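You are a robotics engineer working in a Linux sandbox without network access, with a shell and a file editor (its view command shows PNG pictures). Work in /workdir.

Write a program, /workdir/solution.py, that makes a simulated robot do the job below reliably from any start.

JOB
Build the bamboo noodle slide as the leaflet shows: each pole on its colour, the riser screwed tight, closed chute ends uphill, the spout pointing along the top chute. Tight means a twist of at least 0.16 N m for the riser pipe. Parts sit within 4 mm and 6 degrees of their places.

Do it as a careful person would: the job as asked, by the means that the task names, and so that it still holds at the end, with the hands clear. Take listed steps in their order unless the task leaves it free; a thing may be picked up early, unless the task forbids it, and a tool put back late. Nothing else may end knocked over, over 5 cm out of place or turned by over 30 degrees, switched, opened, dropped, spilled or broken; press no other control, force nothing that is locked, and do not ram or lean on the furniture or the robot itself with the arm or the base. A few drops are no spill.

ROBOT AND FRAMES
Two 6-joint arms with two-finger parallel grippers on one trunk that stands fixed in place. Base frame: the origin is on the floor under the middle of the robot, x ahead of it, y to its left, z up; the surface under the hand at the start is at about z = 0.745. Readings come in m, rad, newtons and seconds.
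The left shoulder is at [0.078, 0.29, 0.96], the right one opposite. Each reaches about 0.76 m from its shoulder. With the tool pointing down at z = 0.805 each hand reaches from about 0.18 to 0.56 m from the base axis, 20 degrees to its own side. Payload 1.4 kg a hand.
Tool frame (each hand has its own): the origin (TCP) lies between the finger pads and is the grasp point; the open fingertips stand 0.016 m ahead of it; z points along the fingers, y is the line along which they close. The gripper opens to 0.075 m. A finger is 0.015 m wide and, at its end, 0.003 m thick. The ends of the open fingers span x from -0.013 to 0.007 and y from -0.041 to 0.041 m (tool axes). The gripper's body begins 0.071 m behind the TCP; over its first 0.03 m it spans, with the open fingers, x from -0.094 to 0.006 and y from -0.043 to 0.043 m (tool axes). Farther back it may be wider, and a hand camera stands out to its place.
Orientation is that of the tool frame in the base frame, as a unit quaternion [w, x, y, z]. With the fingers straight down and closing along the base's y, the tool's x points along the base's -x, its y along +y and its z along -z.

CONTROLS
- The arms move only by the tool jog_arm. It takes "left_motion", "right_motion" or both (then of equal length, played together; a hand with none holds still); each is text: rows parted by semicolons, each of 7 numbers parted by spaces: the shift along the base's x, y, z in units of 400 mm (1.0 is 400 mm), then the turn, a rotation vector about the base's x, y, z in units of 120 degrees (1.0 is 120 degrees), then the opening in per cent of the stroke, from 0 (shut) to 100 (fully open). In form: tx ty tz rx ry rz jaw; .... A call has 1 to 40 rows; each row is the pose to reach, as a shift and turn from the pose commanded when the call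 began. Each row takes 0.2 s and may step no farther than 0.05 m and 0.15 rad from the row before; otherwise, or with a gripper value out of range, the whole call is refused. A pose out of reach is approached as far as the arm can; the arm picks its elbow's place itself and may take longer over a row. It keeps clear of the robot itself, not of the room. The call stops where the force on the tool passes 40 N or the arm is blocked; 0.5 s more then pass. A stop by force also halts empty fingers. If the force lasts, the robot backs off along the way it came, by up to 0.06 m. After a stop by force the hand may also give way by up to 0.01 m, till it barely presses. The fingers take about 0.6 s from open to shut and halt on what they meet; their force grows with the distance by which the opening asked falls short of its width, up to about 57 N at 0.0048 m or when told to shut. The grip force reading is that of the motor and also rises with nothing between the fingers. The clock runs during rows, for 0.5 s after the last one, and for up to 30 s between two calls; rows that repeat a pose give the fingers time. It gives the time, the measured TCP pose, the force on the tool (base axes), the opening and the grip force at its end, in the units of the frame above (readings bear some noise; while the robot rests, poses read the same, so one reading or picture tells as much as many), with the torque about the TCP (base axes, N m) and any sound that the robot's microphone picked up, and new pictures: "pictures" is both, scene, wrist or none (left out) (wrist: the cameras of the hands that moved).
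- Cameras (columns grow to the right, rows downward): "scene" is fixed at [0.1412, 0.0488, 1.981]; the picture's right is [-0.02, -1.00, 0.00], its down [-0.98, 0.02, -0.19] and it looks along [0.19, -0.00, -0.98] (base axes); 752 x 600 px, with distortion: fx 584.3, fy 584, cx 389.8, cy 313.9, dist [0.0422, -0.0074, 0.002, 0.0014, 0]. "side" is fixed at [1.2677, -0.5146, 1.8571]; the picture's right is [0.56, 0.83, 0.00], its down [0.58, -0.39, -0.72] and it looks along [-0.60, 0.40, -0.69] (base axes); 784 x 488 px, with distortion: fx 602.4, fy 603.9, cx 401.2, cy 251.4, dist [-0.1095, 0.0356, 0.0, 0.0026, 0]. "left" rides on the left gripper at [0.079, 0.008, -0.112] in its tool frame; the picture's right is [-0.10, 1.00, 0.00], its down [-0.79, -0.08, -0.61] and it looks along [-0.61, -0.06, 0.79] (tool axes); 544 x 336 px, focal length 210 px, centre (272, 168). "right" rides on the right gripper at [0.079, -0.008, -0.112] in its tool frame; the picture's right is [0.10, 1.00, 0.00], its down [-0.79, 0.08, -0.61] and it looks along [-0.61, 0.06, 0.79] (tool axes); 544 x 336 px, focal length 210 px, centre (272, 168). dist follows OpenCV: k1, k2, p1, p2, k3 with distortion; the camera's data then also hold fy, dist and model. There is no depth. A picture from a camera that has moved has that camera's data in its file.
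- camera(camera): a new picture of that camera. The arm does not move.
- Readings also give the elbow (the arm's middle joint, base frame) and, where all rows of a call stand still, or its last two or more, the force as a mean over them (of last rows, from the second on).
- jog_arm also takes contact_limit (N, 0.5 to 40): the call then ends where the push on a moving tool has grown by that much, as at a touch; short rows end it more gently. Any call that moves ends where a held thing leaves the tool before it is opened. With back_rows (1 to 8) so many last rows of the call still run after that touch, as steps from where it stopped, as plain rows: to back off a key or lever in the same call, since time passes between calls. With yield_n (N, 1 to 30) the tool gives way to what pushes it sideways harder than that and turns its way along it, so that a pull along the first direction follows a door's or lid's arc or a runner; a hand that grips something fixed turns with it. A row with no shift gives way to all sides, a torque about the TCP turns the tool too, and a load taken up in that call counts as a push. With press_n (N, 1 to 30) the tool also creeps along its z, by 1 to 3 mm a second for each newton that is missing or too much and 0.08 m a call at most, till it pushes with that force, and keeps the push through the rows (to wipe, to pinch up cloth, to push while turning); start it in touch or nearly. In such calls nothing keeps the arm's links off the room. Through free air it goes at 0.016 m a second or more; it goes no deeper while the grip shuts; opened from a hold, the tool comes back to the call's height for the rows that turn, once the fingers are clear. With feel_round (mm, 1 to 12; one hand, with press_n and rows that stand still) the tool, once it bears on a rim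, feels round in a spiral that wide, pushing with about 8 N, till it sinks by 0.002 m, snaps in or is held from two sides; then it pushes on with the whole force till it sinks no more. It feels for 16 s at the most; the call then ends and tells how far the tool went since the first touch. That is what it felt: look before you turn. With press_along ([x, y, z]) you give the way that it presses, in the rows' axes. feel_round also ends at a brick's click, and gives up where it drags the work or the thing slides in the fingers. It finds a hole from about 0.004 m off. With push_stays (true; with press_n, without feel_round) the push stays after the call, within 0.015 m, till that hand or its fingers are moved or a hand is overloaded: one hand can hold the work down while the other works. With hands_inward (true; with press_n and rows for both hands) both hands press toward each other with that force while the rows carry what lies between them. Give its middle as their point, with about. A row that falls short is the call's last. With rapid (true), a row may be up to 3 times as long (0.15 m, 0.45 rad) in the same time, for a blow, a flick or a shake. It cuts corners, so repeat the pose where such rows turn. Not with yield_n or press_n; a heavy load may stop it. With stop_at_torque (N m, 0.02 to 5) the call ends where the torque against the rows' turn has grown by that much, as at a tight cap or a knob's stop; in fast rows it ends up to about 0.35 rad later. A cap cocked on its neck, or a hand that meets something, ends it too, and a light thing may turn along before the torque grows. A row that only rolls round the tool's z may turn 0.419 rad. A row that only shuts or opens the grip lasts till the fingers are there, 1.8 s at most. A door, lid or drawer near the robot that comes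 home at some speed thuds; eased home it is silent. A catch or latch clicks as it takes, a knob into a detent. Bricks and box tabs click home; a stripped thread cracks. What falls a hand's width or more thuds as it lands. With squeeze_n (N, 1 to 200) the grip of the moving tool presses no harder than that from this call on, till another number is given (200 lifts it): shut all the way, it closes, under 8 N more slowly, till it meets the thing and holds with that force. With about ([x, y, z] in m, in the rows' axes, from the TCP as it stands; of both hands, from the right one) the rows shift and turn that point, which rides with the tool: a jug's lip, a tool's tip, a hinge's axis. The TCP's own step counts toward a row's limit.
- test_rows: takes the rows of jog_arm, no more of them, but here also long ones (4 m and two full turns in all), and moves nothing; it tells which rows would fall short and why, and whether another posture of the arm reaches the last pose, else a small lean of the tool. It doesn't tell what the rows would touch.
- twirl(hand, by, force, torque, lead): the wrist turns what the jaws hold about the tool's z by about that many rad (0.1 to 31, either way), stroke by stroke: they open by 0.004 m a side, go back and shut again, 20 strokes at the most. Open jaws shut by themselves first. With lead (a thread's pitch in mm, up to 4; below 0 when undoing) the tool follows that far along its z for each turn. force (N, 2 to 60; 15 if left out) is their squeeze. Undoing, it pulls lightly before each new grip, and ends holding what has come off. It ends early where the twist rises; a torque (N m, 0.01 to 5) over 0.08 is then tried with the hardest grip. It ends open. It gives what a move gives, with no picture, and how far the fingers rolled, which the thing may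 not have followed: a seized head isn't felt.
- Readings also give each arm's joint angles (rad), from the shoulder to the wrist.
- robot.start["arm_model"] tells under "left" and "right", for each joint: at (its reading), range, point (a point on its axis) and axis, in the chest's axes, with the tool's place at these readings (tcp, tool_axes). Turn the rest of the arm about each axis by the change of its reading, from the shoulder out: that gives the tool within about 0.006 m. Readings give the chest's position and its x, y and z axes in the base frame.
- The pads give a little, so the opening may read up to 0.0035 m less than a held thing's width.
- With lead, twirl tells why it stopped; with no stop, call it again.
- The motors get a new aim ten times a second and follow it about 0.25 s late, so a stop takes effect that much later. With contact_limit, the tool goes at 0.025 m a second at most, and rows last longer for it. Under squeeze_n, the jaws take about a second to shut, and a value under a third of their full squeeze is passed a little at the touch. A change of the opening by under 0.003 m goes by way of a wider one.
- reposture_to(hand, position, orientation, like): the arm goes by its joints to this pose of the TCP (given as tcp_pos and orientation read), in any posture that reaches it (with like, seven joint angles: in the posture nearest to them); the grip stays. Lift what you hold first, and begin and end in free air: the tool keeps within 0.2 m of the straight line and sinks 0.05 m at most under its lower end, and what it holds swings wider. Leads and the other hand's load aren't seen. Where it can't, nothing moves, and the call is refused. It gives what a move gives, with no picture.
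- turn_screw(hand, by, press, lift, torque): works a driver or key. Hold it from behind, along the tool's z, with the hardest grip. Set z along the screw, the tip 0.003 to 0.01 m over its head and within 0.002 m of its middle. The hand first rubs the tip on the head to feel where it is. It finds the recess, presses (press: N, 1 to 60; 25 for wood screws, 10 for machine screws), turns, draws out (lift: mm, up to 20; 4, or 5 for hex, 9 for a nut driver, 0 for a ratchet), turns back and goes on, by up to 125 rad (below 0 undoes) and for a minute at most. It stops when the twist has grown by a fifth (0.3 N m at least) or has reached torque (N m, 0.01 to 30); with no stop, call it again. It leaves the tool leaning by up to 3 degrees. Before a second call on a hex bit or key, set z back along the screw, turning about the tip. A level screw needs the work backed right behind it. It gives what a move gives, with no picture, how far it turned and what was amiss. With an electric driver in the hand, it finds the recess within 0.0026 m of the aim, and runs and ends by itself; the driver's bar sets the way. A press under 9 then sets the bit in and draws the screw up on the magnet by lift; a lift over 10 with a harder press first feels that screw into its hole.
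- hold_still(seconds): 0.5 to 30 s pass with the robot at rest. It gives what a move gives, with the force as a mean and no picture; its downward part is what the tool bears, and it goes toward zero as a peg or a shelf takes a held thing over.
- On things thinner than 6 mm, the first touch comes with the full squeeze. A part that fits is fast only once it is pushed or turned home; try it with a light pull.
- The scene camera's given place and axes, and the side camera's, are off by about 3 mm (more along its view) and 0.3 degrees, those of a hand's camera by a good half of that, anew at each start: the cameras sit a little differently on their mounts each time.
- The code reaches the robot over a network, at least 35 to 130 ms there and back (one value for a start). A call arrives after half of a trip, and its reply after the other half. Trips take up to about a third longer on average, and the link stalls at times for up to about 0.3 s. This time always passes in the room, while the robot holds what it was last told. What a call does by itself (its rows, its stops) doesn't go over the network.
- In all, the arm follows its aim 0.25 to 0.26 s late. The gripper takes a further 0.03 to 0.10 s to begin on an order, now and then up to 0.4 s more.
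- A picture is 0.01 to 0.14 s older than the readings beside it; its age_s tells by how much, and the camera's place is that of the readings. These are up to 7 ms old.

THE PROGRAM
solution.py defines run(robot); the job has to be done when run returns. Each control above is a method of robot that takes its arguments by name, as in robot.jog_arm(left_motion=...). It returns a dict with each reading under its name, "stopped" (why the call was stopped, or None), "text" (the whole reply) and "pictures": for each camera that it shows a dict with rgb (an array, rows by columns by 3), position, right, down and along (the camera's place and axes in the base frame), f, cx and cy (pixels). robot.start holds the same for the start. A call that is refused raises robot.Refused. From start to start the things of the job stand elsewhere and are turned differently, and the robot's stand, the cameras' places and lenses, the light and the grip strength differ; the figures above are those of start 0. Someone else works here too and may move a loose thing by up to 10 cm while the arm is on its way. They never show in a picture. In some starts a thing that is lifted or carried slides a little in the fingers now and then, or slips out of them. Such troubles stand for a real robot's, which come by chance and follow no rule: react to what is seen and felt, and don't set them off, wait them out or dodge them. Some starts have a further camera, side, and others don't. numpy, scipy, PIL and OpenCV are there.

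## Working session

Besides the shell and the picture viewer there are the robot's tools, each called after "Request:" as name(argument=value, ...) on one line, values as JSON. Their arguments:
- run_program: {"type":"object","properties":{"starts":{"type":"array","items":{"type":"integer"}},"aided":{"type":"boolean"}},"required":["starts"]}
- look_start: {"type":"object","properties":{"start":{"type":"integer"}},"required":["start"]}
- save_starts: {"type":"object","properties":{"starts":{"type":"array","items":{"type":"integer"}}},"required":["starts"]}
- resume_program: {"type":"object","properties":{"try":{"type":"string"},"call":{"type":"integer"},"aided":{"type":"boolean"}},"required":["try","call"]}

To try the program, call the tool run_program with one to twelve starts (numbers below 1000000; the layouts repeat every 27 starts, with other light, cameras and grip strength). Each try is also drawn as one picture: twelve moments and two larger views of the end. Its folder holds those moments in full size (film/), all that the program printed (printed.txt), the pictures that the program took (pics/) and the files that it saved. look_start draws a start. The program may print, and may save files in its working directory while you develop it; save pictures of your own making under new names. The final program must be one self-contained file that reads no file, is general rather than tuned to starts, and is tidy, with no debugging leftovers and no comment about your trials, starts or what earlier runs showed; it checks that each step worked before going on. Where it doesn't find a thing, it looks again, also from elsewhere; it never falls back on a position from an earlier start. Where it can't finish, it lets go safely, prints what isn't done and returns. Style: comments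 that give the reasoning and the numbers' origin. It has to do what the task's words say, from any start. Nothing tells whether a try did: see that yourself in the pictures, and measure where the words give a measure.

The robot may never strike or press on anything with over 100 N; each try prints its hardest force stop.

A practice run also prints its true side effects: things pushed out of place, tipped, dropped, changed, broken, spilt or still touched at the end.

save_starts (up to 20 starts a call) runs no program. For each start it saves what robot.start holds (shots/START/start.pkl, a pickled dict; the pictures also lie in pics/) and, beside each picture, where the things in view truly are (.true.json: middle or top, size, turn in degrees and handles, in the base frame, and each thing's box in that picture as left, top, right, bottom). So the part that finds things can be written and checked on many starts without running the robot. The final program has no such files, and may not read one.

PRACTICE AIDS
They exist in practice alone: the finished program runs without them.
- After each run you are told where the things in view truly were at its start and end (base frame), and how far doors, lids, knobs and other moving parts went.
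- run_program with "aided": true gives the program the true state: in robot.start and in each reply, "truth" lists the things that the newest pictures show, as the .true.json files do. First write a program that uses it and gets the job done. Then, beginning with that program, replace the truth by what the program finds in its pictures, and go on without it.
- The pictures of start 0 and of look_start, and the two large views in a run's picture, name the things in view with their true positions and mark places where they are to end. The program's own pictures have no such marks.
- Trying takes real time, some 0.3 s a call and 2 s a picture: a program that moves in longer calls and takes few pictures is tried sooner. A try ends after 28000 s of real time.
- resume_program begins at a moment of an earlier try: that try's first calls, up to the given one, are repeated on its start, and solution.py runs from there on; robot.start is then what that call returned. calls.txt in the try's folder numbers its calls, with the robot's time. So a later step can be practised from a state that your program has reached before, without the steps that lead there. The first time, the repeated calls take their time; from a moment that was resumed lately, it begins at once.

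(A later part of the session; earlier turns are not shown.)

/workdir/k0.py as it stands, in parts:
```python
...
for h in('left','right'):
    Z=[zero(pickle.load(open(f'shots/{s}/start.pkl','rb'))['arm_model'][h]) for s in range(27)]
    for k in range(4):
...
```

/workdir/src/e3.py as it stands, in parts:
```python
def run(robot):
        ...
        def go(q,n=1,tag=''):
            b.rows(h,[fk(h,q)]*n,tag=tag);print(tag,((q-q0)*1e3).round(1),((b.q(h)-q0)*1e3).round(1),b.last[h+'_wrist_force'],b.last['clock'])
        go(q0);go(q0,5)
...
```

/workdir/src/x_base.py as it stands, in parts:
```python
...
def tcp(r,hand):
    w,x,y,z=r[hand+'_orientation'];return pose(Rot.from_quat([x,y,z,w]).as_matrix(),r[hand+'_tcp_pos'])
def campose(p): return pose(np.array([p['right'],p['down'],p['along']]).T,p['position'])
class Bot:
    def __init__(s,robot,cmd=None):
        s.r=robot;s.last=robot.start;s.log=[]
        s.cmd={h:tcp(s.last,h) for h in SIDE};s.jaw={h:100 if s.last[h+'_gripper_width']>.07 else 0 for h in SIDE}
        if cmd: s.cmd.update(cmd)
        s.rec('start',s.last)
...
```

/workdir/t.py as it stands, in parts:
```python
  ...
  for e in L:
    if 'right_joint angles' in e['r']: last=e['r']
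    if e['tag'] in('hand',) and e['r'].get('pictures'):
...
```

View /workdir/v/m.png

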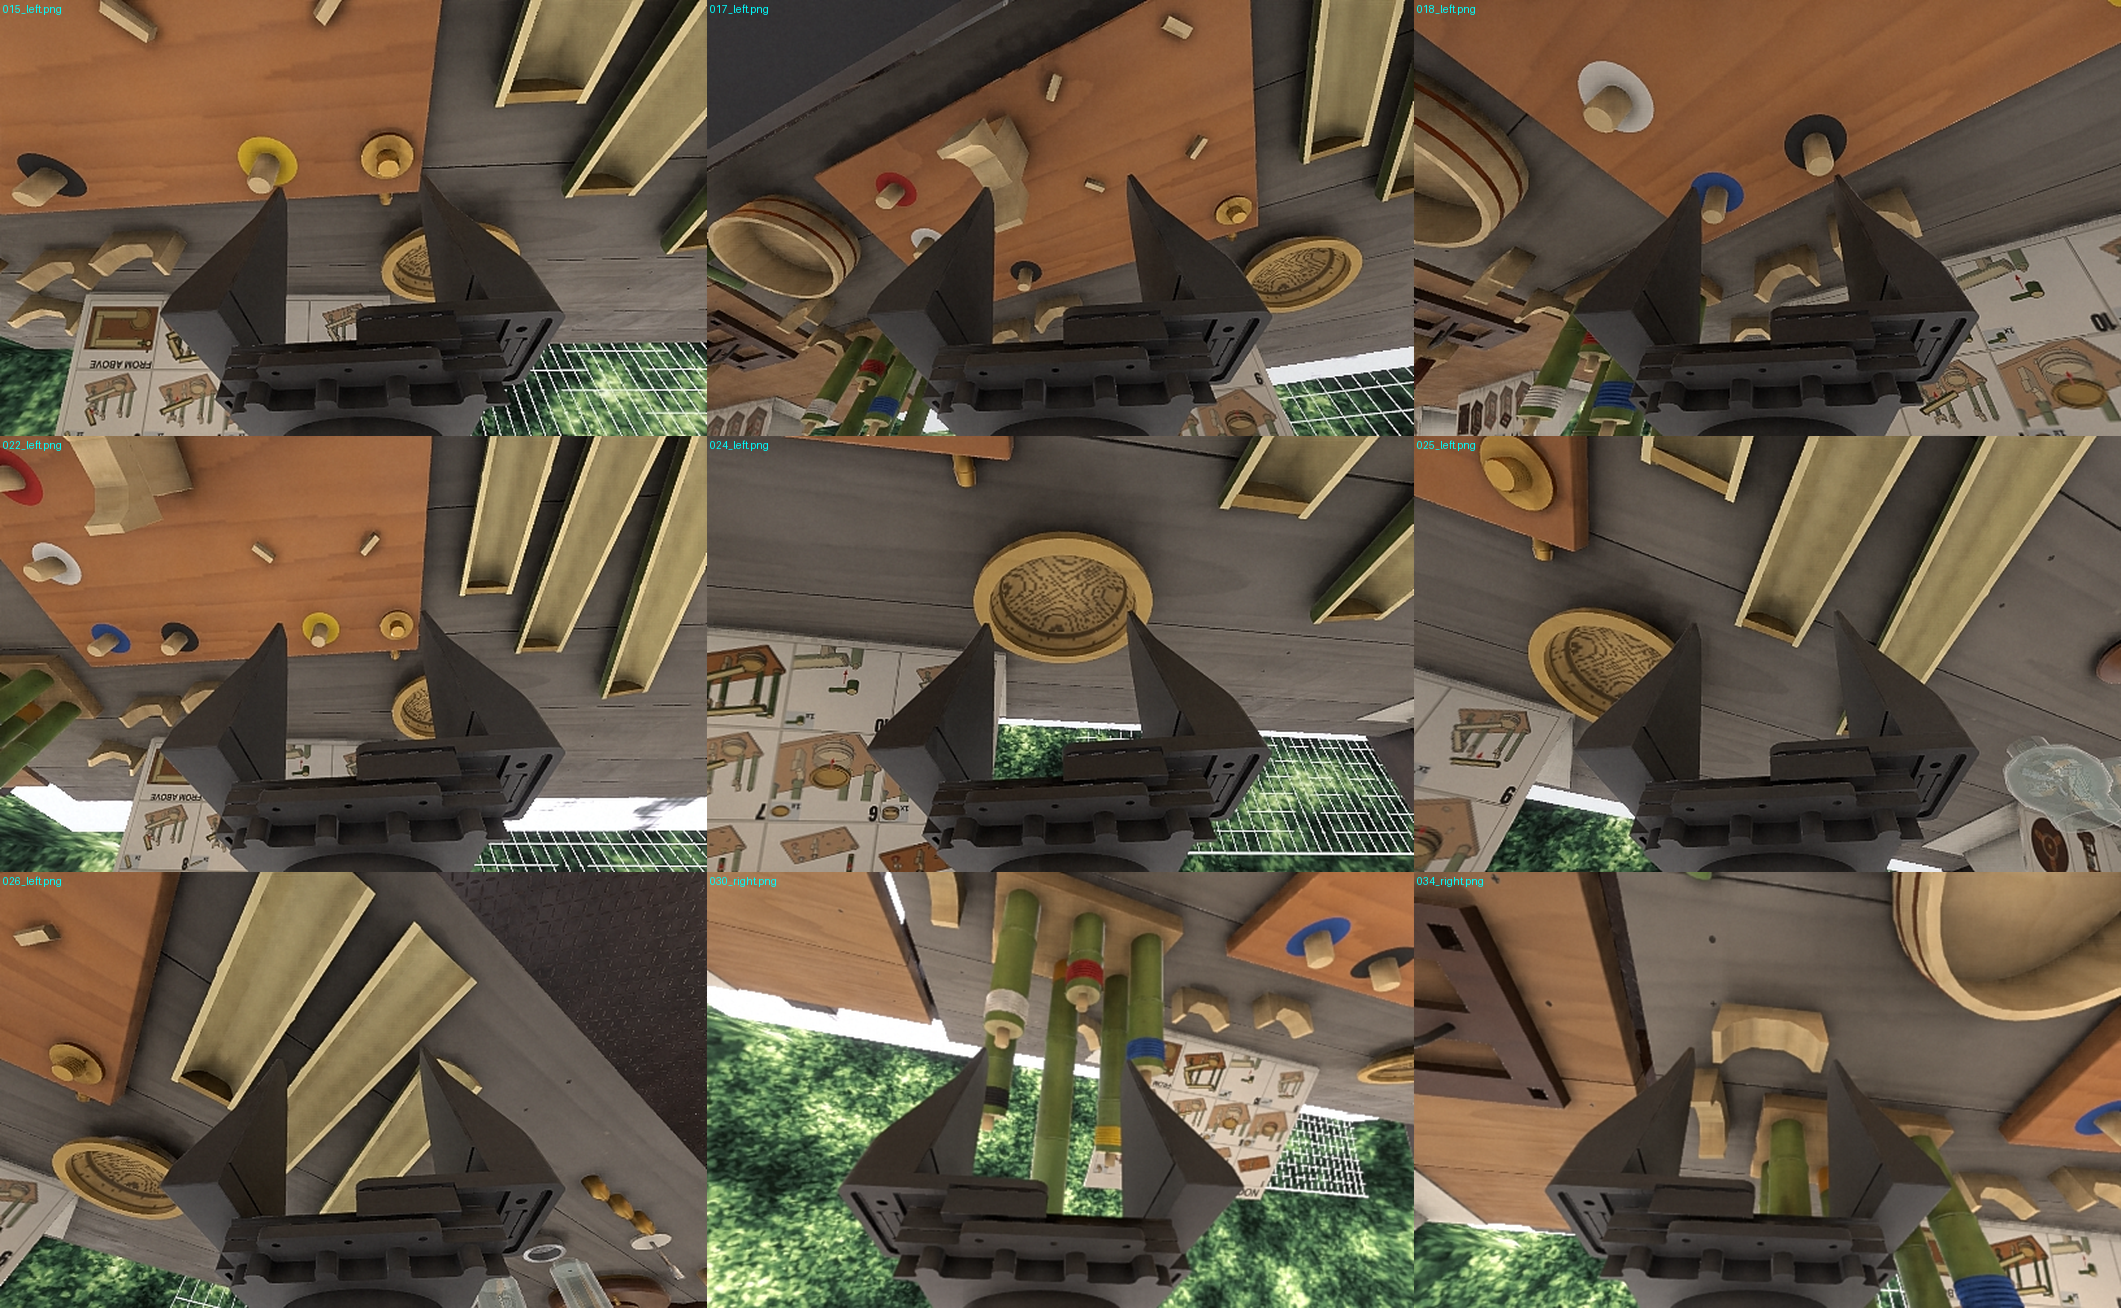

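```bash
mkdir -p /workdir/m && cd /workdir/m && cat > 10_geometry.py <<'E'
"""Builds the bamboo noodle slide with two soft arms.

The arms truly lie some millimetres and degrees from where they are read, so nothing is done by
dead reckoning. One Kalman filter holds the arms' errors, the cameras' mounts and the pose of every
part; each picture corrects it by matching the outlines of the parts' models to the picture's edges.
A planner picks hand, grip and way for each part, and every step is checked by sight or by feel.

Lengths are in metres and angles in radians. A pose is a 4 x 4 matrix; most functions also take
stacks of them.
"""
import math
from collections import namedtuple

import cv2
import numpy as np
from scipy.spatial.transform import Rotation

PI = math.pi
DEG = PI / 180
UP = np.array([0.0, 0.0, 1.0])
TABLE_Z = 0.745


# ---------------------------------------------------------------------------------------- geometry

def norm(v):
    return np.linalg.norm(v, axis=-1)


def unit(v):
    return v / np.maximum(norm(v)[..., None], 1e-12)


def turn(axis, angle):
    """Pose that turns about the x (0), y (1) or z (2) axis."""
    angle = np.asarray(angle, float)
    T = np.zeros(angle.shape + (4, 4))
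    i, j = (axis + 1) % 3, (axis + 2) % 3
    T[..., axis, axis] = T[..., 3, 3] = 1
    T[..., i, i] = T[..., j, j] = np.cos(angle)
    T[..., j, i] = np.sin(angle)
    T[..., i, j] = -T[..., j, i]
    return T


def shift(x=0.0, y=0.0, z=0.0):
    p = np.stack(np.broadcast_arrays(x, y, z), -1)
    T = np.tile(np.eye(4), p.shape[:-1] + (1, 1))
    T[..., :3, 3] = p
    return T


def pose(R, p):
    T = np.eye(4)
    T[:3, :3], T[:3, 3] = R, p
    return T


def inv(T):
    out = np.array(T)
    out[..., :3, :3] = np.swapaxes(T[..., :3, :3], -1, -2)
    out[..., :3, 3:] = -out[..., :3, :3] @ T[..., :3, 3:]
    return out


def apply(T, points):
    points = np.asarray(points, float)
    if points.ndim == 1:
        return T[..., :3, :3] @ points + T[..., :3, 3]
    return points @ np.swapaxes(T[..., :3, :3], -1, -2) + T[..., None, :3, 3]


def rotvec(T):
    return Rotation.from_matrix(T[..., :3, :3]).as_rotvec()


def twist(x):
    """Pose from a shift and a rotation vector."""
    return pose(Rotation.from_rotvec(x[3:6]).as_matrix(), x[:3])


def untwist(T):
    return np.r_[T[:3, 3], rotvec(T)]


def adjoint(T):
    """Carries a small twist from the frame T into the frame that T is given in."""
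    A = np.zeros((6, 6))
    A[:3, :3] = A[3:, 3:] = T[:3, :3]
    A[:3, 3:] = np.cross(T[:3, 3], T[:3, :3].T).T
    return A


def between(A, B, share):
    """The pose that lies this share of the straight way from A to B."""
    w = rotvec(B @ inv(A))
    R = Rotation.from_rotvec(w * share).as_matrix() @ A[:3, :3]
    return pose(R, A[:3, 3] + share * (B[:3, 3] - A[:3, 3]))


def angle_between(a, b):
    return np.arccos(np.clip((unit(a) * unit(b)).sum(-1), -1, 1))


def wrap(angle, period=2 * PI):
    return (angle + period / 2) % period - period / 2


def heading(T):
    return np.arctan2(T[..., 1, 0], T[..., 0, 0])


def stand_up(T, axis=UP, about=(0, 0, 0)):
    """T, tipped about one of its points by the least angle that lays its z along the axis."""
    w = unit(np.cross(T[:3, 2], axis)) * angle_between(T[:3, 2], axis)
    at = shift(*apply(T, about))
    return at @ twist(np.r_[0, 0, 0, w]) @ inv(at) @ T


def along(a, b):
    """A frame in the middle between a and b, with its z toward b."""
    a, b = np.asarray(a, float), np.asarray(b, float)
    z = unit(b - a)
    x = unit(np.cross(z, np.eye(3)[np.abs(z).argmin()]))
    return pose(np.c_[x, np.cross(z, x), z], (a + b) / 2)


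def grid(*ranges):
    """All combinations of the values, as one flat array for each range."""
    return [g.ravel() for g in np.meshgrid(*ranges, indexing="ij")]


def spread(*sigmas):
    return np.diag(np.square(np.hstack(sigmas)))


def aim(yaw, tilt, roll=0.0):
    """Tool that points down, then is tilted by this much toward the heading yaw."""
    return turn(2, yaw) @ turn(1, PI - np.asarray(tilt)) @ turn(2, roll)


E
cat > 20_shapes.py <<'E'
# ------------------------------------------------------------------------------------------ models

# Colour of each material relative to the grey bench top, which cancels a camera's colour cast:
# log(red / green), log(green / blue), their tolerances, and the range of log(green) from shade to
# full light. None stands for a surface of unknown colour.
COLOURS = {
    "any": None,
    "robot": None,
    "bench": (0.00, 0.00, 0.05, 0.06, -0.70, 0.25),
    "board": (0.32, 0.35, 0.07, 0.09, -0.60, 0.40),
    "wood": (0.11, 0.26, 0.05, 0.08, -0.45, 0.85),
    "red": (1.00, 0.04, 0.25, 0.18, -1.20, -0.30),
    "white": (-0.03, -0.02, 0.06, 0.08, 0.25, 1.10),
    "blue": (-0.48, -0.60, 0.18, 0.18, -0.90, 0.10),
    "black": (-0.02, -0.03, 0.09, 0.12, -1.60, -0.50),
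    "yellow": (0.12, 1.10, 0.08, 0.30, -0.20, 0.80),
    "brass": (0.23, 0.65, 0.10, 0.22, -0.70, 0.70),
    "green": (-0.18, 0.58, 0.07, 0.16, -1.00, 0.35),
    "cane": (0.02, 0.28, 0.04, 0.08, -0.10, 0.90),
    "pith": (0.01, 0.23, 0.04, 0.08, 0.30, 1.00),
    "rack": (0.16, 0.31, 0.05, 0.08, -0.60, 0.40),
    "hoop": (0.50, 0.50, 0.25, 0.25, -1.20, 0.10),
    "wicker": (0.14, 0.45, 0.05, 0.10, -0.50, 0.65),
    "paper": (0.02, 0.05, 0.04, 0.06, 0.10, 1.00),
}
MATERIAL = {name: i for i, name in enumerate(COLOURS)}
ANY, ROBOT, BENCH = MATERIAL["any"], MATERIAL["robot"], MATERIAL["bench"]


def loft(rings, paints, ends, cap=None):
    """Closed mesh through rings of equally many points: (points, triangles, materials).

    A paint is the material of one band, or a list with one for each of its panels."""
    rings = np.asarray(rings, float)
    k, n = rings.shape[:2]
    faces, names = [], []
    for i in range(k - 1):
        for j in range(n):
            a, b = i * n + j, i * n + (j + 1) % n
            faces += [(a, b, b + n), (a, b + n, a + n)]
            names += [paints[i] if isinstance(paints[i], str) else paints[i][j]] * 2
    for t in cap or [(0, j, j + 1) for j in range(1, n - 1)]:
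        faces += [t[::-1], tuple((k - 1) * n + v for v in t)]
        names += ends
    return rings.reshape(-1, 3), np.array(faces), np.array([MATERIAL[m] for m in names])


def lathe(profile, paints, ends, n=20):
    a = np.arange(n) * 2 * PI / n
    return loft([np.c_[r * np.cos(a), r * np.sin(a), np.full(n, z)] for r, z in profile], paints, ends)


def rod(r, z0, z1, paint, n=16):
    return lathe([(r, z0), (r, z1)], [paint], [paint] * 2, n)


def box(lo, hi, paint):
    ring = [(lo[0], lo[1]), (hi[0], lo[1]), (hi[0], hi[1]), (lo[0], hi[1])]
    return loft([[(x, y, z) for x, y in ring] for z in (lo[2], hi[2])], [paint], [paint] * 2)


def trough(under, over, x0, x1, outside, inside, rim):
    """Prism along x between a lower and an upper line of (y, z) points."""
    n = len(under)
    ring = list(under) + list(over)[::-1]
    cap = [t for j in range(n - 1) for t in ((j, j + 1, 2 * n - 2 - j), (j, 2 * n - 2 - j, 2 * n - 1 - j))]
    panels = [outside] * (n - 1) + [rim] + [inside] * (n - 1) + [rim]
    return loft([[(x, y, z) for y, z in ring] for x in (x0, x1)], [panels], [rim] * 2, cap)


def moved(T, piece):
    return (apply(T, piece[0]),) + piece[1:]


class Shape:
    """A mesh with its edges, for predicting how a thing looks."""

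    def __init__(self, *pieces):
        first = np.cumsum([0] + [len(p[0]) for p in pieces])
        self.points = np.vstack([p[0] for p in pieces])
        self.faces = np.vstack([p[1] + k for p, k in zip(pieces, first)])
        self.paint = np.concatenate([p[2] for p in pieces])
        t = self.points[self.faces]
        doubled = np.cross(t[:, 1] - t[:, 0], t[:, 2] - t[:, 0])
        self.normals, self.areas = unit(doubled), norm(doubled) / 2
        self.levels = (self.normals * t[:, 0]).sum(1)
        edges = np.sort(np.vstack([self.faces[:, k] for k in ([0, 1], [1, 2], [2, 0])]), 1)
        order = np.lexsort(edges.T)
        edges, sides = edges[order][::2], np.tile(np.arange(len(t)), 3)[order].reshape(-1, 2)
        flat = (self.normals[sides[:, 0]] * self.normals[sides[:, 1]]).sum(1)
        repainted = self.paint[sides[:, 0]] != self.paint[sides[:, 1]]
        keep = (flat < 0.9999) | repainted
        self.edges, self.sides, self.sharp = edges[keep], sides[keep], ((flat < 0.8) | repainted)[keep]
        self.middle = (self.points.min(0) + self.points.max(0)) / 2
        self.radius = norm(self.points - self.middle).max()

    def scatter(self, n):
        """Evenly strewn surface points with their normals and materials, and the area of each."""
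        total = np.cumsum(self.areas)
        k = np.searchsorted(total, (np.arange(n) + 0.5) / n * total[-1])
        weights = np.random.default_rng(0).dirichlet(np.ones(3), n)
        points = np.einsum("nk,nkc->nc", weights, self.points[self.faces[k]])
        return points, self.normals[k], self.paint[k], total[-1] / n


# What must not be hit is described more coarsely: a solid is a box around the frame T, with its
# upright edges rounded by "corner" and all of it padded. What moves is a set of balls (x, y, z, r).
Solid = namedtuple("Solid", "T half corner pad")


def block(lo, hi, T=np.eye(4)):
    lo, hi = np.array(lo, float), np.array(hi, float)
    return Solid(T @ shift(*(lo + hi) / 2), (hi - lo) / 2, 0.0, 0.0)


def drum(r, z0, z1, x=0.0, y=0.0):
    return Solid(shift(x, y, (z0 + z1) / 2), np.array([r, r, (z1 - z0) / 2]), r, 0.0)


def beads(a, b, r):
    n = int(math.dist(a, b) / r) + 2
    return np.c_[np.linspace(a, b, n), np.full(n, r)]


def wreath(radius, z, r, n=16):
    a = np.arange(n) * 2 * PI / n
    return np.c_[radius * np.cos(a), radius * np.sin(a), np.full(n, z), np.full(n, r)]


# Places on the board, from the middle of its top, with x away from the robot and y to the left.
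# These and the parts' sizes below are the kit's own dimensions.
PEGS = {"red": (-0.078, -0.1387), "white": (-0.0055, -0.155), "blue": (0.0843, -0.155),
        "black": (0.088, -0.0707), "yellow": (0.088, 0.0985)}
STUD, TUB_SEAT, POST = (0.088, 0.1845), (-0.052, 0.108), (-0.078, 0.0008)
BOARD_THICK, PEG_HIGH, FLANGE_HIGH, STUD_HIGH, POST_HIGH = 0.018, 0.026, 0.004, 0.0165, 0.058
POLE_LONG = {"red": 0.0725, "white": 0.1185, "blue": 0.1295, "black": 0.1755, "yellow": 0.1955}
PIN_HIGH, RISER_LONG, NIPPLE_HIGH = 0.0135, 0.246, 0.016
CHUTE_LONG = {"short": 0.19, "medium": 0.27, "long": 0.30}
CHUTE_DEEP, SADDLE_HIGH, TUB_HIGH, STRAINER_HIGH, RIM_THICK = 0.024, 0.0178, 0.048, 0.023, 0.005
RACK_THICK = 0.02
RACK_SLOTS = {"blue": (-0.03, 0.06), "red": (-0.03, 0.0), "white": (-0.03, -0.06),
              "yellow": (0.03, 0.06), "riser": (0.03, 0.0), "black": (0.03, -0.06)}


class Kind:
    """All that is known of a sort of thing before it is seen. Its frame is at its foot, z up."""

    def __init__(self, pieces, solids, balls=None, period=2 * PI):
        self.shape, self.solids, self.balls = Shape(*pieces), solids, balls
        self.period = period          # it looks the same after this turn about z; 0 if it is round


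def fork_piece():
    half = [(0.0115, SADDLE_HIGH), (0.0232, 0.0274), (0.0289, 0.04), (0.034, 0.04)]
    over = [(-y, z) for y, z in half[::-1]] + half
    return trough([(y, 0) for y, _ in over], over, -0.011, 0.011, "wood", "wood", "wood")


def fork_kind():
    balls = np.vstack([beads((0, -0.024, 0.01), (0, 0.024, 0.01), 0.013),
                       [(0, 0.027, 0.03, 0.013), (0, -0.027, 0.03, 0.013)]])
    return Kind([fork_piece()], [block((-0.011, -0.034, 0), (0.011, 0.034, 0.04))], balls, PI)


def board_kind():
    plate = (-0.125, -0.21, -BOARD_THICK), (0.125, 0.21, 0)
    post = (-0.02, -0.011, 0), (0.02, 0.011, POST_HIGH)
    pieces = [box(*plate, "board"), moved(shift(*POST), box(*post, "wood")),
              moved(shift(*POST, POST_HIGH) @ turn(2, PI / 2), fork_piece()),
              moved(shift(*STUD), rod(0.018, 0, FLANGE_HIGH, "brass", 20)),
              moved(shift(*STUD), rod(0.007, FLANGE_HIGH, STUD_HIGH, "brass"))]
    solids = [block(*plate), drum(0.009, 0, STUD_HIGH, *STUD),
              block((-0.034, -0.011, 0), (0.034, 0.011, POST_HIGH + 0.04), shift(*POST))]
    for colour, at in PEGS.items():
        pieces += [moved(shift(*at), rod(0.021, 0, 0.0003, colour, 24)),
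                   moved(shift(*at), rod(0.0076, 0.0003, PEG_HIGH, "wood"))]
        solids.append(drum(0.008, 0, PEG_HIGH, *at))
    for k in range(4):
        cleat, T = ((0.0685, -0.01, 0), (0.0742, 0.01, 0.0085)), shift(*TUB_SEAT) @ turn(2, (k + 0.5) * PI / 2)
        pieces.append(moved(T, box(*cleat, "wood")))
        solids.append(block(*cleat, T))
    return Kind(pieces, solids)


def pole_kind(colour):
    top, r, band = POLE_LONG[colour], 0.0145, 0.0153
    profile = [(r, 0), (r, top - 0.024), (band, top - 0.0239), (band, top - 0.0071), (r, top - 0.007), (r, top)]
    pieces = [lathe(profile, ["green", colour, colour, colour, "green"], ["pith", "pith"]),
              rod(0.0046, top, top + PIN_HIGH, "wood", 12)]
    solids = [drum(0.015, 0, top), drum(0.005, top, top + PIN_HIGH)]
    return Kind(pieces, solids, beads((0, 0, 0.012), (0, 0, top), 0.016), 0)


def riser_kind():
    r, top = 0.0155, RISER_LONG
    pieces = [lathe([(r, 0), (r, 0.0235), (r, top)], ["brass", "green"], ["brass", "green"]),
              rod(0.0072, top, top + NIPPLE_HIGH, "brass", 12)]
    solids = [drum(r, 0, top), drum(0.008, top, top + NIPPLE_HIGH)]
    return Kind(pieces, solids, beads((0, 0, 0.012), (0, 0, top), 0.017), 0)


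def tub_kind():
    heights = [0, 0.0108, 0.0148, 0.0333, 0.0373, TUB_HIGH]
    profile = [(0.0644 + 0.035 * z, z) for z in heights] + [(0.0605, TUB_HIGH), (0.0605, 0.0055)]
    paints = ["wood", "hoop", "wood", "hoop", "wood", "wood", "wood"]
    return Kind([lathe(profile, paints, ["wood", "wood"], 32)], [drum(0.066, 0, TUB_HIGH)],
                np.vstack([wreath(0.05, 0.014, 0.018), wreath(0.05, 0.034, 0.018)]), 0)


def strainer_kind():
    top, under = STRAINER_HIGH, STRAINER_HIGH - RIM_THICK
    profile = [(0.053, 0), (0.056, under), (0.0678, under), (0.0678, top), (0.0534, top), (0.052, 0.005)]
    return Kind([lathe(profile, ["wicker"] * 5, ["wicker"] * 2, 32)], [drum(0.068, 0, top)],
                wreath(0.055, 0.012, 0.014, 20), 0)


def spout_kind():
    nozzle = along((0.012, 0, 0.02), (0.068, 0, 0.022))
    pieces = [lathe([(0.016, 0), (0.016, 0.034)], ["green"], ["green", "pith"]),
              moved(nozzle, rod(0.0055, -0.028, 0.028, "green", 12))]
    solids = [drum(0.016, 0, 0.034), block((0, -0.006, 0.014), (0.069, 0.006, 0.028))]
    return Kind(pieces, solids, np.vstack([(0, 0, 0.017, 0.021), beads((0.02, 0, 0.021), (0.064, 0, 0.021), 0.008)]))


def chute_kind(size):
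    """Half a cane along x, closed at its end toward -x."""
    end, a = CHUTE_LONG[size] / 2, np.linspace(-PI / 2, PI / 2, 9)
    under = list(zip(0.026 * np.sin(a), CHUTE_DEEP * (1 - np.cos(a))))
    over = list(zip(0.0208 * np.sin(a), CHUTE_DEEP - 0.0205 * np.cos(a)))
    wall = [(y, min(z, 0.0219)) for y, z in over]
    pieces = [trough(under, over, -end, end, "green", "cane", "cane"),
              trough(wall, [(y, 0.022) for y, _ in over], -end + 0.0001, -end + 0.007, "wicker", "wicker", "wicker")]
    balls = np.vstack([beads((0.01 - end, y, 0.013), (end - 0.01, y, 0.013), 0.015) for y in (-0.012, 0.012)])
    return Kind(pieces, [block((-end, -0.026, 0), (end, 0.026, CHUTE_DEEP))], balls)


def rack_kind():
    plate = (-0.0545, -0.0845, 0), (0.0545, 0.0845, RACK_THICK)
    pegs = [drum(0.008, 0, RACK_THICK + PEG_HIGH, *at) for at in RACK_SLOTS.values()]
    return Kind([box(*plate, "rack")], [block(*plate)] + pegs)


def leaflet_kind():
    """An A3 sheet that leans back by 30 degrees on a prop."""
    sheet, lean = ((0, -0.21, 0), (0.002, 0.21, 0.297)), turn(1, 30 * DEG)
    return Kind([moved(lean, box(*sheet, "paper"))],
                [block((-0.004, -0.215, 0), (0.1, 0.215, 0.3), lean), block((0, -0.215, 0), (0.2, 0.215, 0.05))])


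E
cat > 30_belief.py <<'E'
# ------------------------------------------------------------------------------------------ belief

class Belief:
    """The joint covariance of all small errors; each node keeps its own best values."""

    def __init__(self):
        self.P = np.zeros((0, 0))
        self.nodes = []

    def enrol(self, node, covariance):
        n, k = len(self.P), len(covariance)
        self.P = np.pad(self.P, (0, k))
        self.P[n:, n:] = covariance
        self.nodes.append(node)
        return slice(n, n + k)

    def correct(self, step):
        for node in self.nodes:
            node.correct(step[node.index])

    def tell(self, A, miss, covariance):
        """Takes in that A times the state is larger by "miss" than believed."""
        gain = np.linalg.solve(A @ self.P @ A.T + covariance, A @ self.P).T
        self.correct(gain @ miss)
        self.P -= gain @ A @ self.P
        self.P = (self.P + self.P.T) / 2


class Body:
    """A thing or a camera, with its pose T in its parent's frame (None: the base frame)."""

    def __init__(self, belief, name, kind=None):
        self.belief, self.name, self.kind = belief, name, kind
        self.index = belief.enrol(self, np.zeros((6, 6)))
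        self.parent, self.T = None, None       # T is None as long as the thing is not found
        self.support = 0.0                     # share of its outline that the last look confirmed

    def put(self, parent, T, covariance):
        """Starts afresh from this pose in the base frame; the covariance is in the body's frame."""
        self.parent, self.T = parent, T if parent is None else inv(parent.pose()) @ T
        P = self.belief.P
        P[self.index, :] = P[:, self.index] = 0
        P[self.index, self.index] = covariance

    def loosen(self, covariance):
        self.belief.P[self.index, self.index] += covariance

    def correct(self, step):
        if self.T is not None and step.any():
            self.T = self.T @ twist(step)

    def pose(self):
        return self.T if self.parent is None else self.parent.pose() @ self.T

    def jacobian(self):
        """How the state moves the body, as a twist about the base frame's origin."""
        J = np.zeros((6, len(self.belief.P))) if self.parent is None else self.parent.jacobian()
        J[:, self.index] += adjoint(self.pose())
        return J

    def own(self, covariance, frame):
        """A covariance about the given frame, expressed in the body's own."""
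        A = adjoint(inv(self.pose()) @ frame)
        return A @ covariance @ A.T

    def lying(self, slide, swing):
        """Covariance of a thing that rests on a level surface."""
        middle = shift(*apply(self.pose(), self.kind.shape.middle))
        return self.own(spread(slide, slide, 0.0003, 0.004, 0.004, swing), middle)


# --------------------------------------------------------------------------------------------- arm

# The chain of robot.start["arm_model"]: each joint's axis and its place on the link before.
AXES = (2, 1, 1, 1, 0, 2)
LINKS = [shift(), shift(0.02), shift(z=0.264), shift(-0.06, 0, 0.245), shift(z=0.074), shift()]
TOOL = shift(0.044, 0, 0.1663)
LOWEST = np.array([-2.58, -1.5359, 0.0349, -1.5359, -1.5359, -2.0595])
HIGHEST = np.array([2.58, 2.0595, 3.0543, 1.5359, 1.5359, 2.0595])
STROKE = 0.075

# A finger is a slim pyramid with its flat front at x = 0.007: z, x of its back edge, thickness.
FINGER = np.array([(-0.066, -0.09, 0.024), (-0.056, -0.065, 0.025), (-0.04, -0.043, 0.0187),
                   (-0.022, -0.031, 0.0109), (-0.004, -0.02, 0.0052), (0.008, -0.0107, 0.0036),
                   (0.0141, -0.0045, 0.0021)])

# The rest of the arm as rods (link, from, to, radius); link 6 is the tool.
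RODS = [(2, (0, -0.015, 0), (0, 0.015, 0), 0.05), (2, (-0.06, 0, 0.02), (-0.06, 0, 0.24), 0.04),
        (3, (0, 0, 0), (0, 0, 0.04), 0.044), (3, (-0.07, 0, 0.074), (0, 0, 0.074), 0.038),
        (6, (-0.044, 0, -0.16), (-0.044, 0, -0.1), 0.034), (6, (-0.01, 0, -0.115), (0.07, 0, -0.118), 0.009),
        (6, (0.083, 0, -0.118), (0.088, 0, -0.122), 0.02)]
UPPER_ARM = (1, (0, 0, -0.06), (0, 0, 0.264), 0.048)


def finger_shape(side):
    rings = [[(0.007, 0, z), (0.007, side * t, z), (back, side * 0.002, z), (back, 0, z)][::side]
             for z, back, t in FINGER]
    return Shape(loft(rings, ["robot"] * len(FINGER), ["robot"] * 2))


def finger_balls():
    """Balls of the finger on the +y side when the jaws are shut."""
    balls = []
    for z in (0.0135, 0.007, 0.0, -0.009, -0.019, -0.031, -0.044, -0.058):
        back, thick = (np.interp(z, FINGER[:, 0], FINGER[:, k]) for k in (1, 2))
        for share in (0.0, 1.0) if z > 0.005 else (0.0, 0.5, 1.0):
            r = max(thick * (1 - 0.6 * share) / 2, 0.0022)
            balls.append(((0.007 - r) * (1 - share) + (back + r) * share, r, z, r))
    return np.array(balls)


FINGER_SHAPES = {side: finger_shape(side) for side in (1, -1)}
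FINGER_BALLS = finger_balls()
PALM_BALLS = np.array([(x, y, -0.081, 0.016) for x in np.linspace(-0.08, -0.008, 4) for y in (-0.034, -0.012, 0.012, 0.034)])
PALM_SHAPE = Shape(box((-0.09, -0.043, -0.1), (0.011, 0.043, -0.066), "robot"))
ROD_SHAPES = [(link, Shape(moved(along(a, b), rod(r, -math.dist(a, b) / 2 - r, math.dist(a, b) / 2 + r, "robot", 8))))
              for link, a, b, r in RODS + [UPPER_ARM]]


def hand_balls(opening):
    """The hand in the tool frame; the fingers come first."""
    finger = FINGER_BALLS + [0, opening / 2, 0, 0]
    return np.vstack([finger, finger * [1, -1, 1, 1], PALM_BALLS] + [beads(*r[1:]) for r in RODS if r[0] == 6])


def weight_torques(q):
    """Rough torque of the arm's own weight on each joint; it bends the arm a little."""
    a2, a3, a4 = np.moveaxis(np.cumsum(q[..., 1:4], -1), -1, 0)
    t4 = np.sin(a4) * (0.92 + 0.47 * np.cos(q[..., 4]))
    t3 = t4 + 4.4 * np.sin(a3) - 1.25 * np.cos(a3)
    return np.stack([0 * t3, t3 + 7.4 * np.sin(a2), t3, t4, 0.47 * np.sin(q[..., 4]) * np.cos(a4), 0 * t3], -1)


class Arm:
    """One arm: the readings q, and how the true joints differ from them."""

    OFFSET, FLEX, PLAY, SLOP, BASE = (slice(k, k + 6) for k in range(0, 30, 6))
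    SLOP_SIGMA = np.array([0.0016, 0.001, 0.001, 0.002, 0.002, 0.002])

    def __init__(self, belief, name):
        self.belief, self.name = belief, name
        self.side = 1 if name == "left" else -1
        self.shoulder = shift(0.06, 0.3 * self.side, 0.96)
        # The hand is said to be off by 2 to 6 degrees, most of which sits in the light wrist joints.
        self.errors = np.zeros(30)
        self.errors[self.FLEX] = 0, 0.0005, 0.0005, 0.012, 0.012, 0
        self.index = belief.enrol(self, spread(
            (0.015, 0.015, 0.02, 0.04, 0.04, 0.04), (0, 0.0005, 0.0005, 0.008, 0.012, 0),
            (0.002, 0, 0, 0.001, 0.002, 0.002), self.SLOP_SIGMA, [0.004] * 3, [0.002] * 3))
        self.q, self.lean = None, np.zeros(6)   # lean: the side of its play that each joint lies on
        self.width, self.force, self.moment = STROKE, np.zeros(3), np.zeros(3)
        self.command, self.opening, self.load = None, STROKE, None

    def chain(self, q):
        frames, T = [], self.shoulder
        for j, (axis, link) in enumerate(zip(AXES, LINKS)):
            T = T @ link @ turn(axis, q[..., j])
            frames.append(T)
        return np.stack(frames + [T @ TOOL], -3)

    def as_read(self, q):
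        return self.chain(q)[..., 6, :, :]

    def base(self):
        return self.shoulder @ twist(self.errors[self.BASE]) @ inv(self.shoulder)

    def bend(self, q):
        e = self.errors
        return e[self.OFFSET] + e[self.FLEX] * weight_torques(q) + e[self.PLAY] * self.lean + e[self.SLOP]

    def links(self, q):
        return self.base() @ self.chain(q + self.bend(q))

    def pose(self):
        return self.links(self.q)[6]

    def solve(self, T, margin=0.04):
        """Readings that truly bring the tool to T, and whether they keep off the joints' stops."""
        T = inv(self.base() @ self.shoulder) @ T @ inv(TOOL)
        w = T[..., :3, 3]
        q1 = np.arctan2(w[..., 1], w[..., 0])
        M = turn(2, -q1) @ T
        pitch = wrap(np.arctan2(M[..., 0, 2], M[..., 2, 2]) - PI / 2) + PI / 2
        r, z = M[..., 0, 3] - 0.02 - 0.074 * np.sin(pitch), w[..., 2] - 0.074 * np.cos(pitch)
        upper, fore, crank = 0.264, math.hypot(0.06, 0.245), math.atan2(0.06, 0.245)
        cosine = (r * r + z * z - upper ** 2 - fore ** 2) / (2 * upper * fore)
        elbow = np.arccos(np.clip(cosine, -1, 1))
        q2 = np.arctan2(r, z) - np.arctan2(fore * np.sin(elbow), upper + fore * np.cos(elbow))
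        q = np.stack([q1, q2, elbow + crank, pitch - q2 - elbow - crank,
                      -np.arcsin(np.clip(M[..., 1, 2], -1, 1)), np.arctan2(M[..., 1, 0], M[..., 1, 1])], -1)
        q = q - self.bend(q - self.bend(q))
        return q, (q[..., 2] > crank + 0.15 + 3 * margin) & (elbow > 0) & (self.slack(q) > margin)

    @staticmethod
    def slack(q):
        return np.minimum(q - LOWEST, HIGHEST - q).min(-1)

    def screws(self, frames):
        """Twist about the base frame's origin that each joint causes."""
        axes = np.array([frames[j][:3, axis] for j, axis in enumerate(AXES)])
        return np.c_[np.cross(frames[:6, :3, 3], axes), axes].T

    def jacobian(self):
        S = self.screws(self.links(self.q))
        J = np.zeros((6, len(self.belief.P)))
        J[:, self.index] = np.hstack([S, S * weight_torques(self.q), S * self.lean, S, adjoint(self.shoulder)])
        return J

    def correct(self, step):
        self.errors += step

    def read(self, reply):
        j, s = reply[self.name + "_joint angles"], -self.side
        q = np.array([s * j[0], j[1], j[3], j[4], s * (j[5] - PI / 2), s * j[6]])
        # Angles come rounded to 1 mrad, the tool's place to 0.1 mm: the latter sharpens the former.
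        frames = self.chain(q)
        J = (adjoint(shift(*-frames[6][:3, 3])) @ self.screws(frames))[:3]
        q += J.T @ np.linalg.solve(J @ J.T + 0.01 * np.eye(3), reply[self.name + "_tcp_pos"] - frames[6][:3, 3])
        if self.q is None:
            self.command = self.as_read(q)
        elif np.abs(q - self.q).max() > 0.0015:
            # What the model leaves out changes as the joints travel, so it is forgotten bit by bit.
            self.lean = np.clip(self.lean + (q - self.q) / 0.01, -1, 1)
            keep = np.exp(-np.abs(q - self.q) / 0.3 - np.abs(q - self.q).max() / 0.6 - 0.02)
            k, P = np.arange(self.index.start, self.index.stop)[self.SLOP], self.belief.P
            self.errors[self.SLOP] *= keep
            P[k, :] *= keep[:, None]
            P[:, k] *= keep
            P[k, k] += (1 - keep ** 2) * self.SLOP_SIGMA ** 2
        self.q, self.width = q, reply[self.name + "_gripper_width"]
        self.force = np.array(reply.get(self.name + "_mean force", reply[self.name + "_wrist_force"]))
        self.moment = np.array(reply[self.name + "_moment"])

    def fingers(self):
        return [(FINGER_SHAPES[s], self.pose() @ shift(y=s * self.width / 2)) for s in (1, -1)]

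    def hull(self, with_camera):
        frames = self.links(self.q)
        shapes = ROD_SHAPES if with_camera else ROD_SHAPES[:-3] + ROD_SHAPES[-1:]
        return [(PALM_SHAPE, frames[6])] + [(shape, frames[link]) for link, shape in shapes]


E
```

```text
(no output)
```

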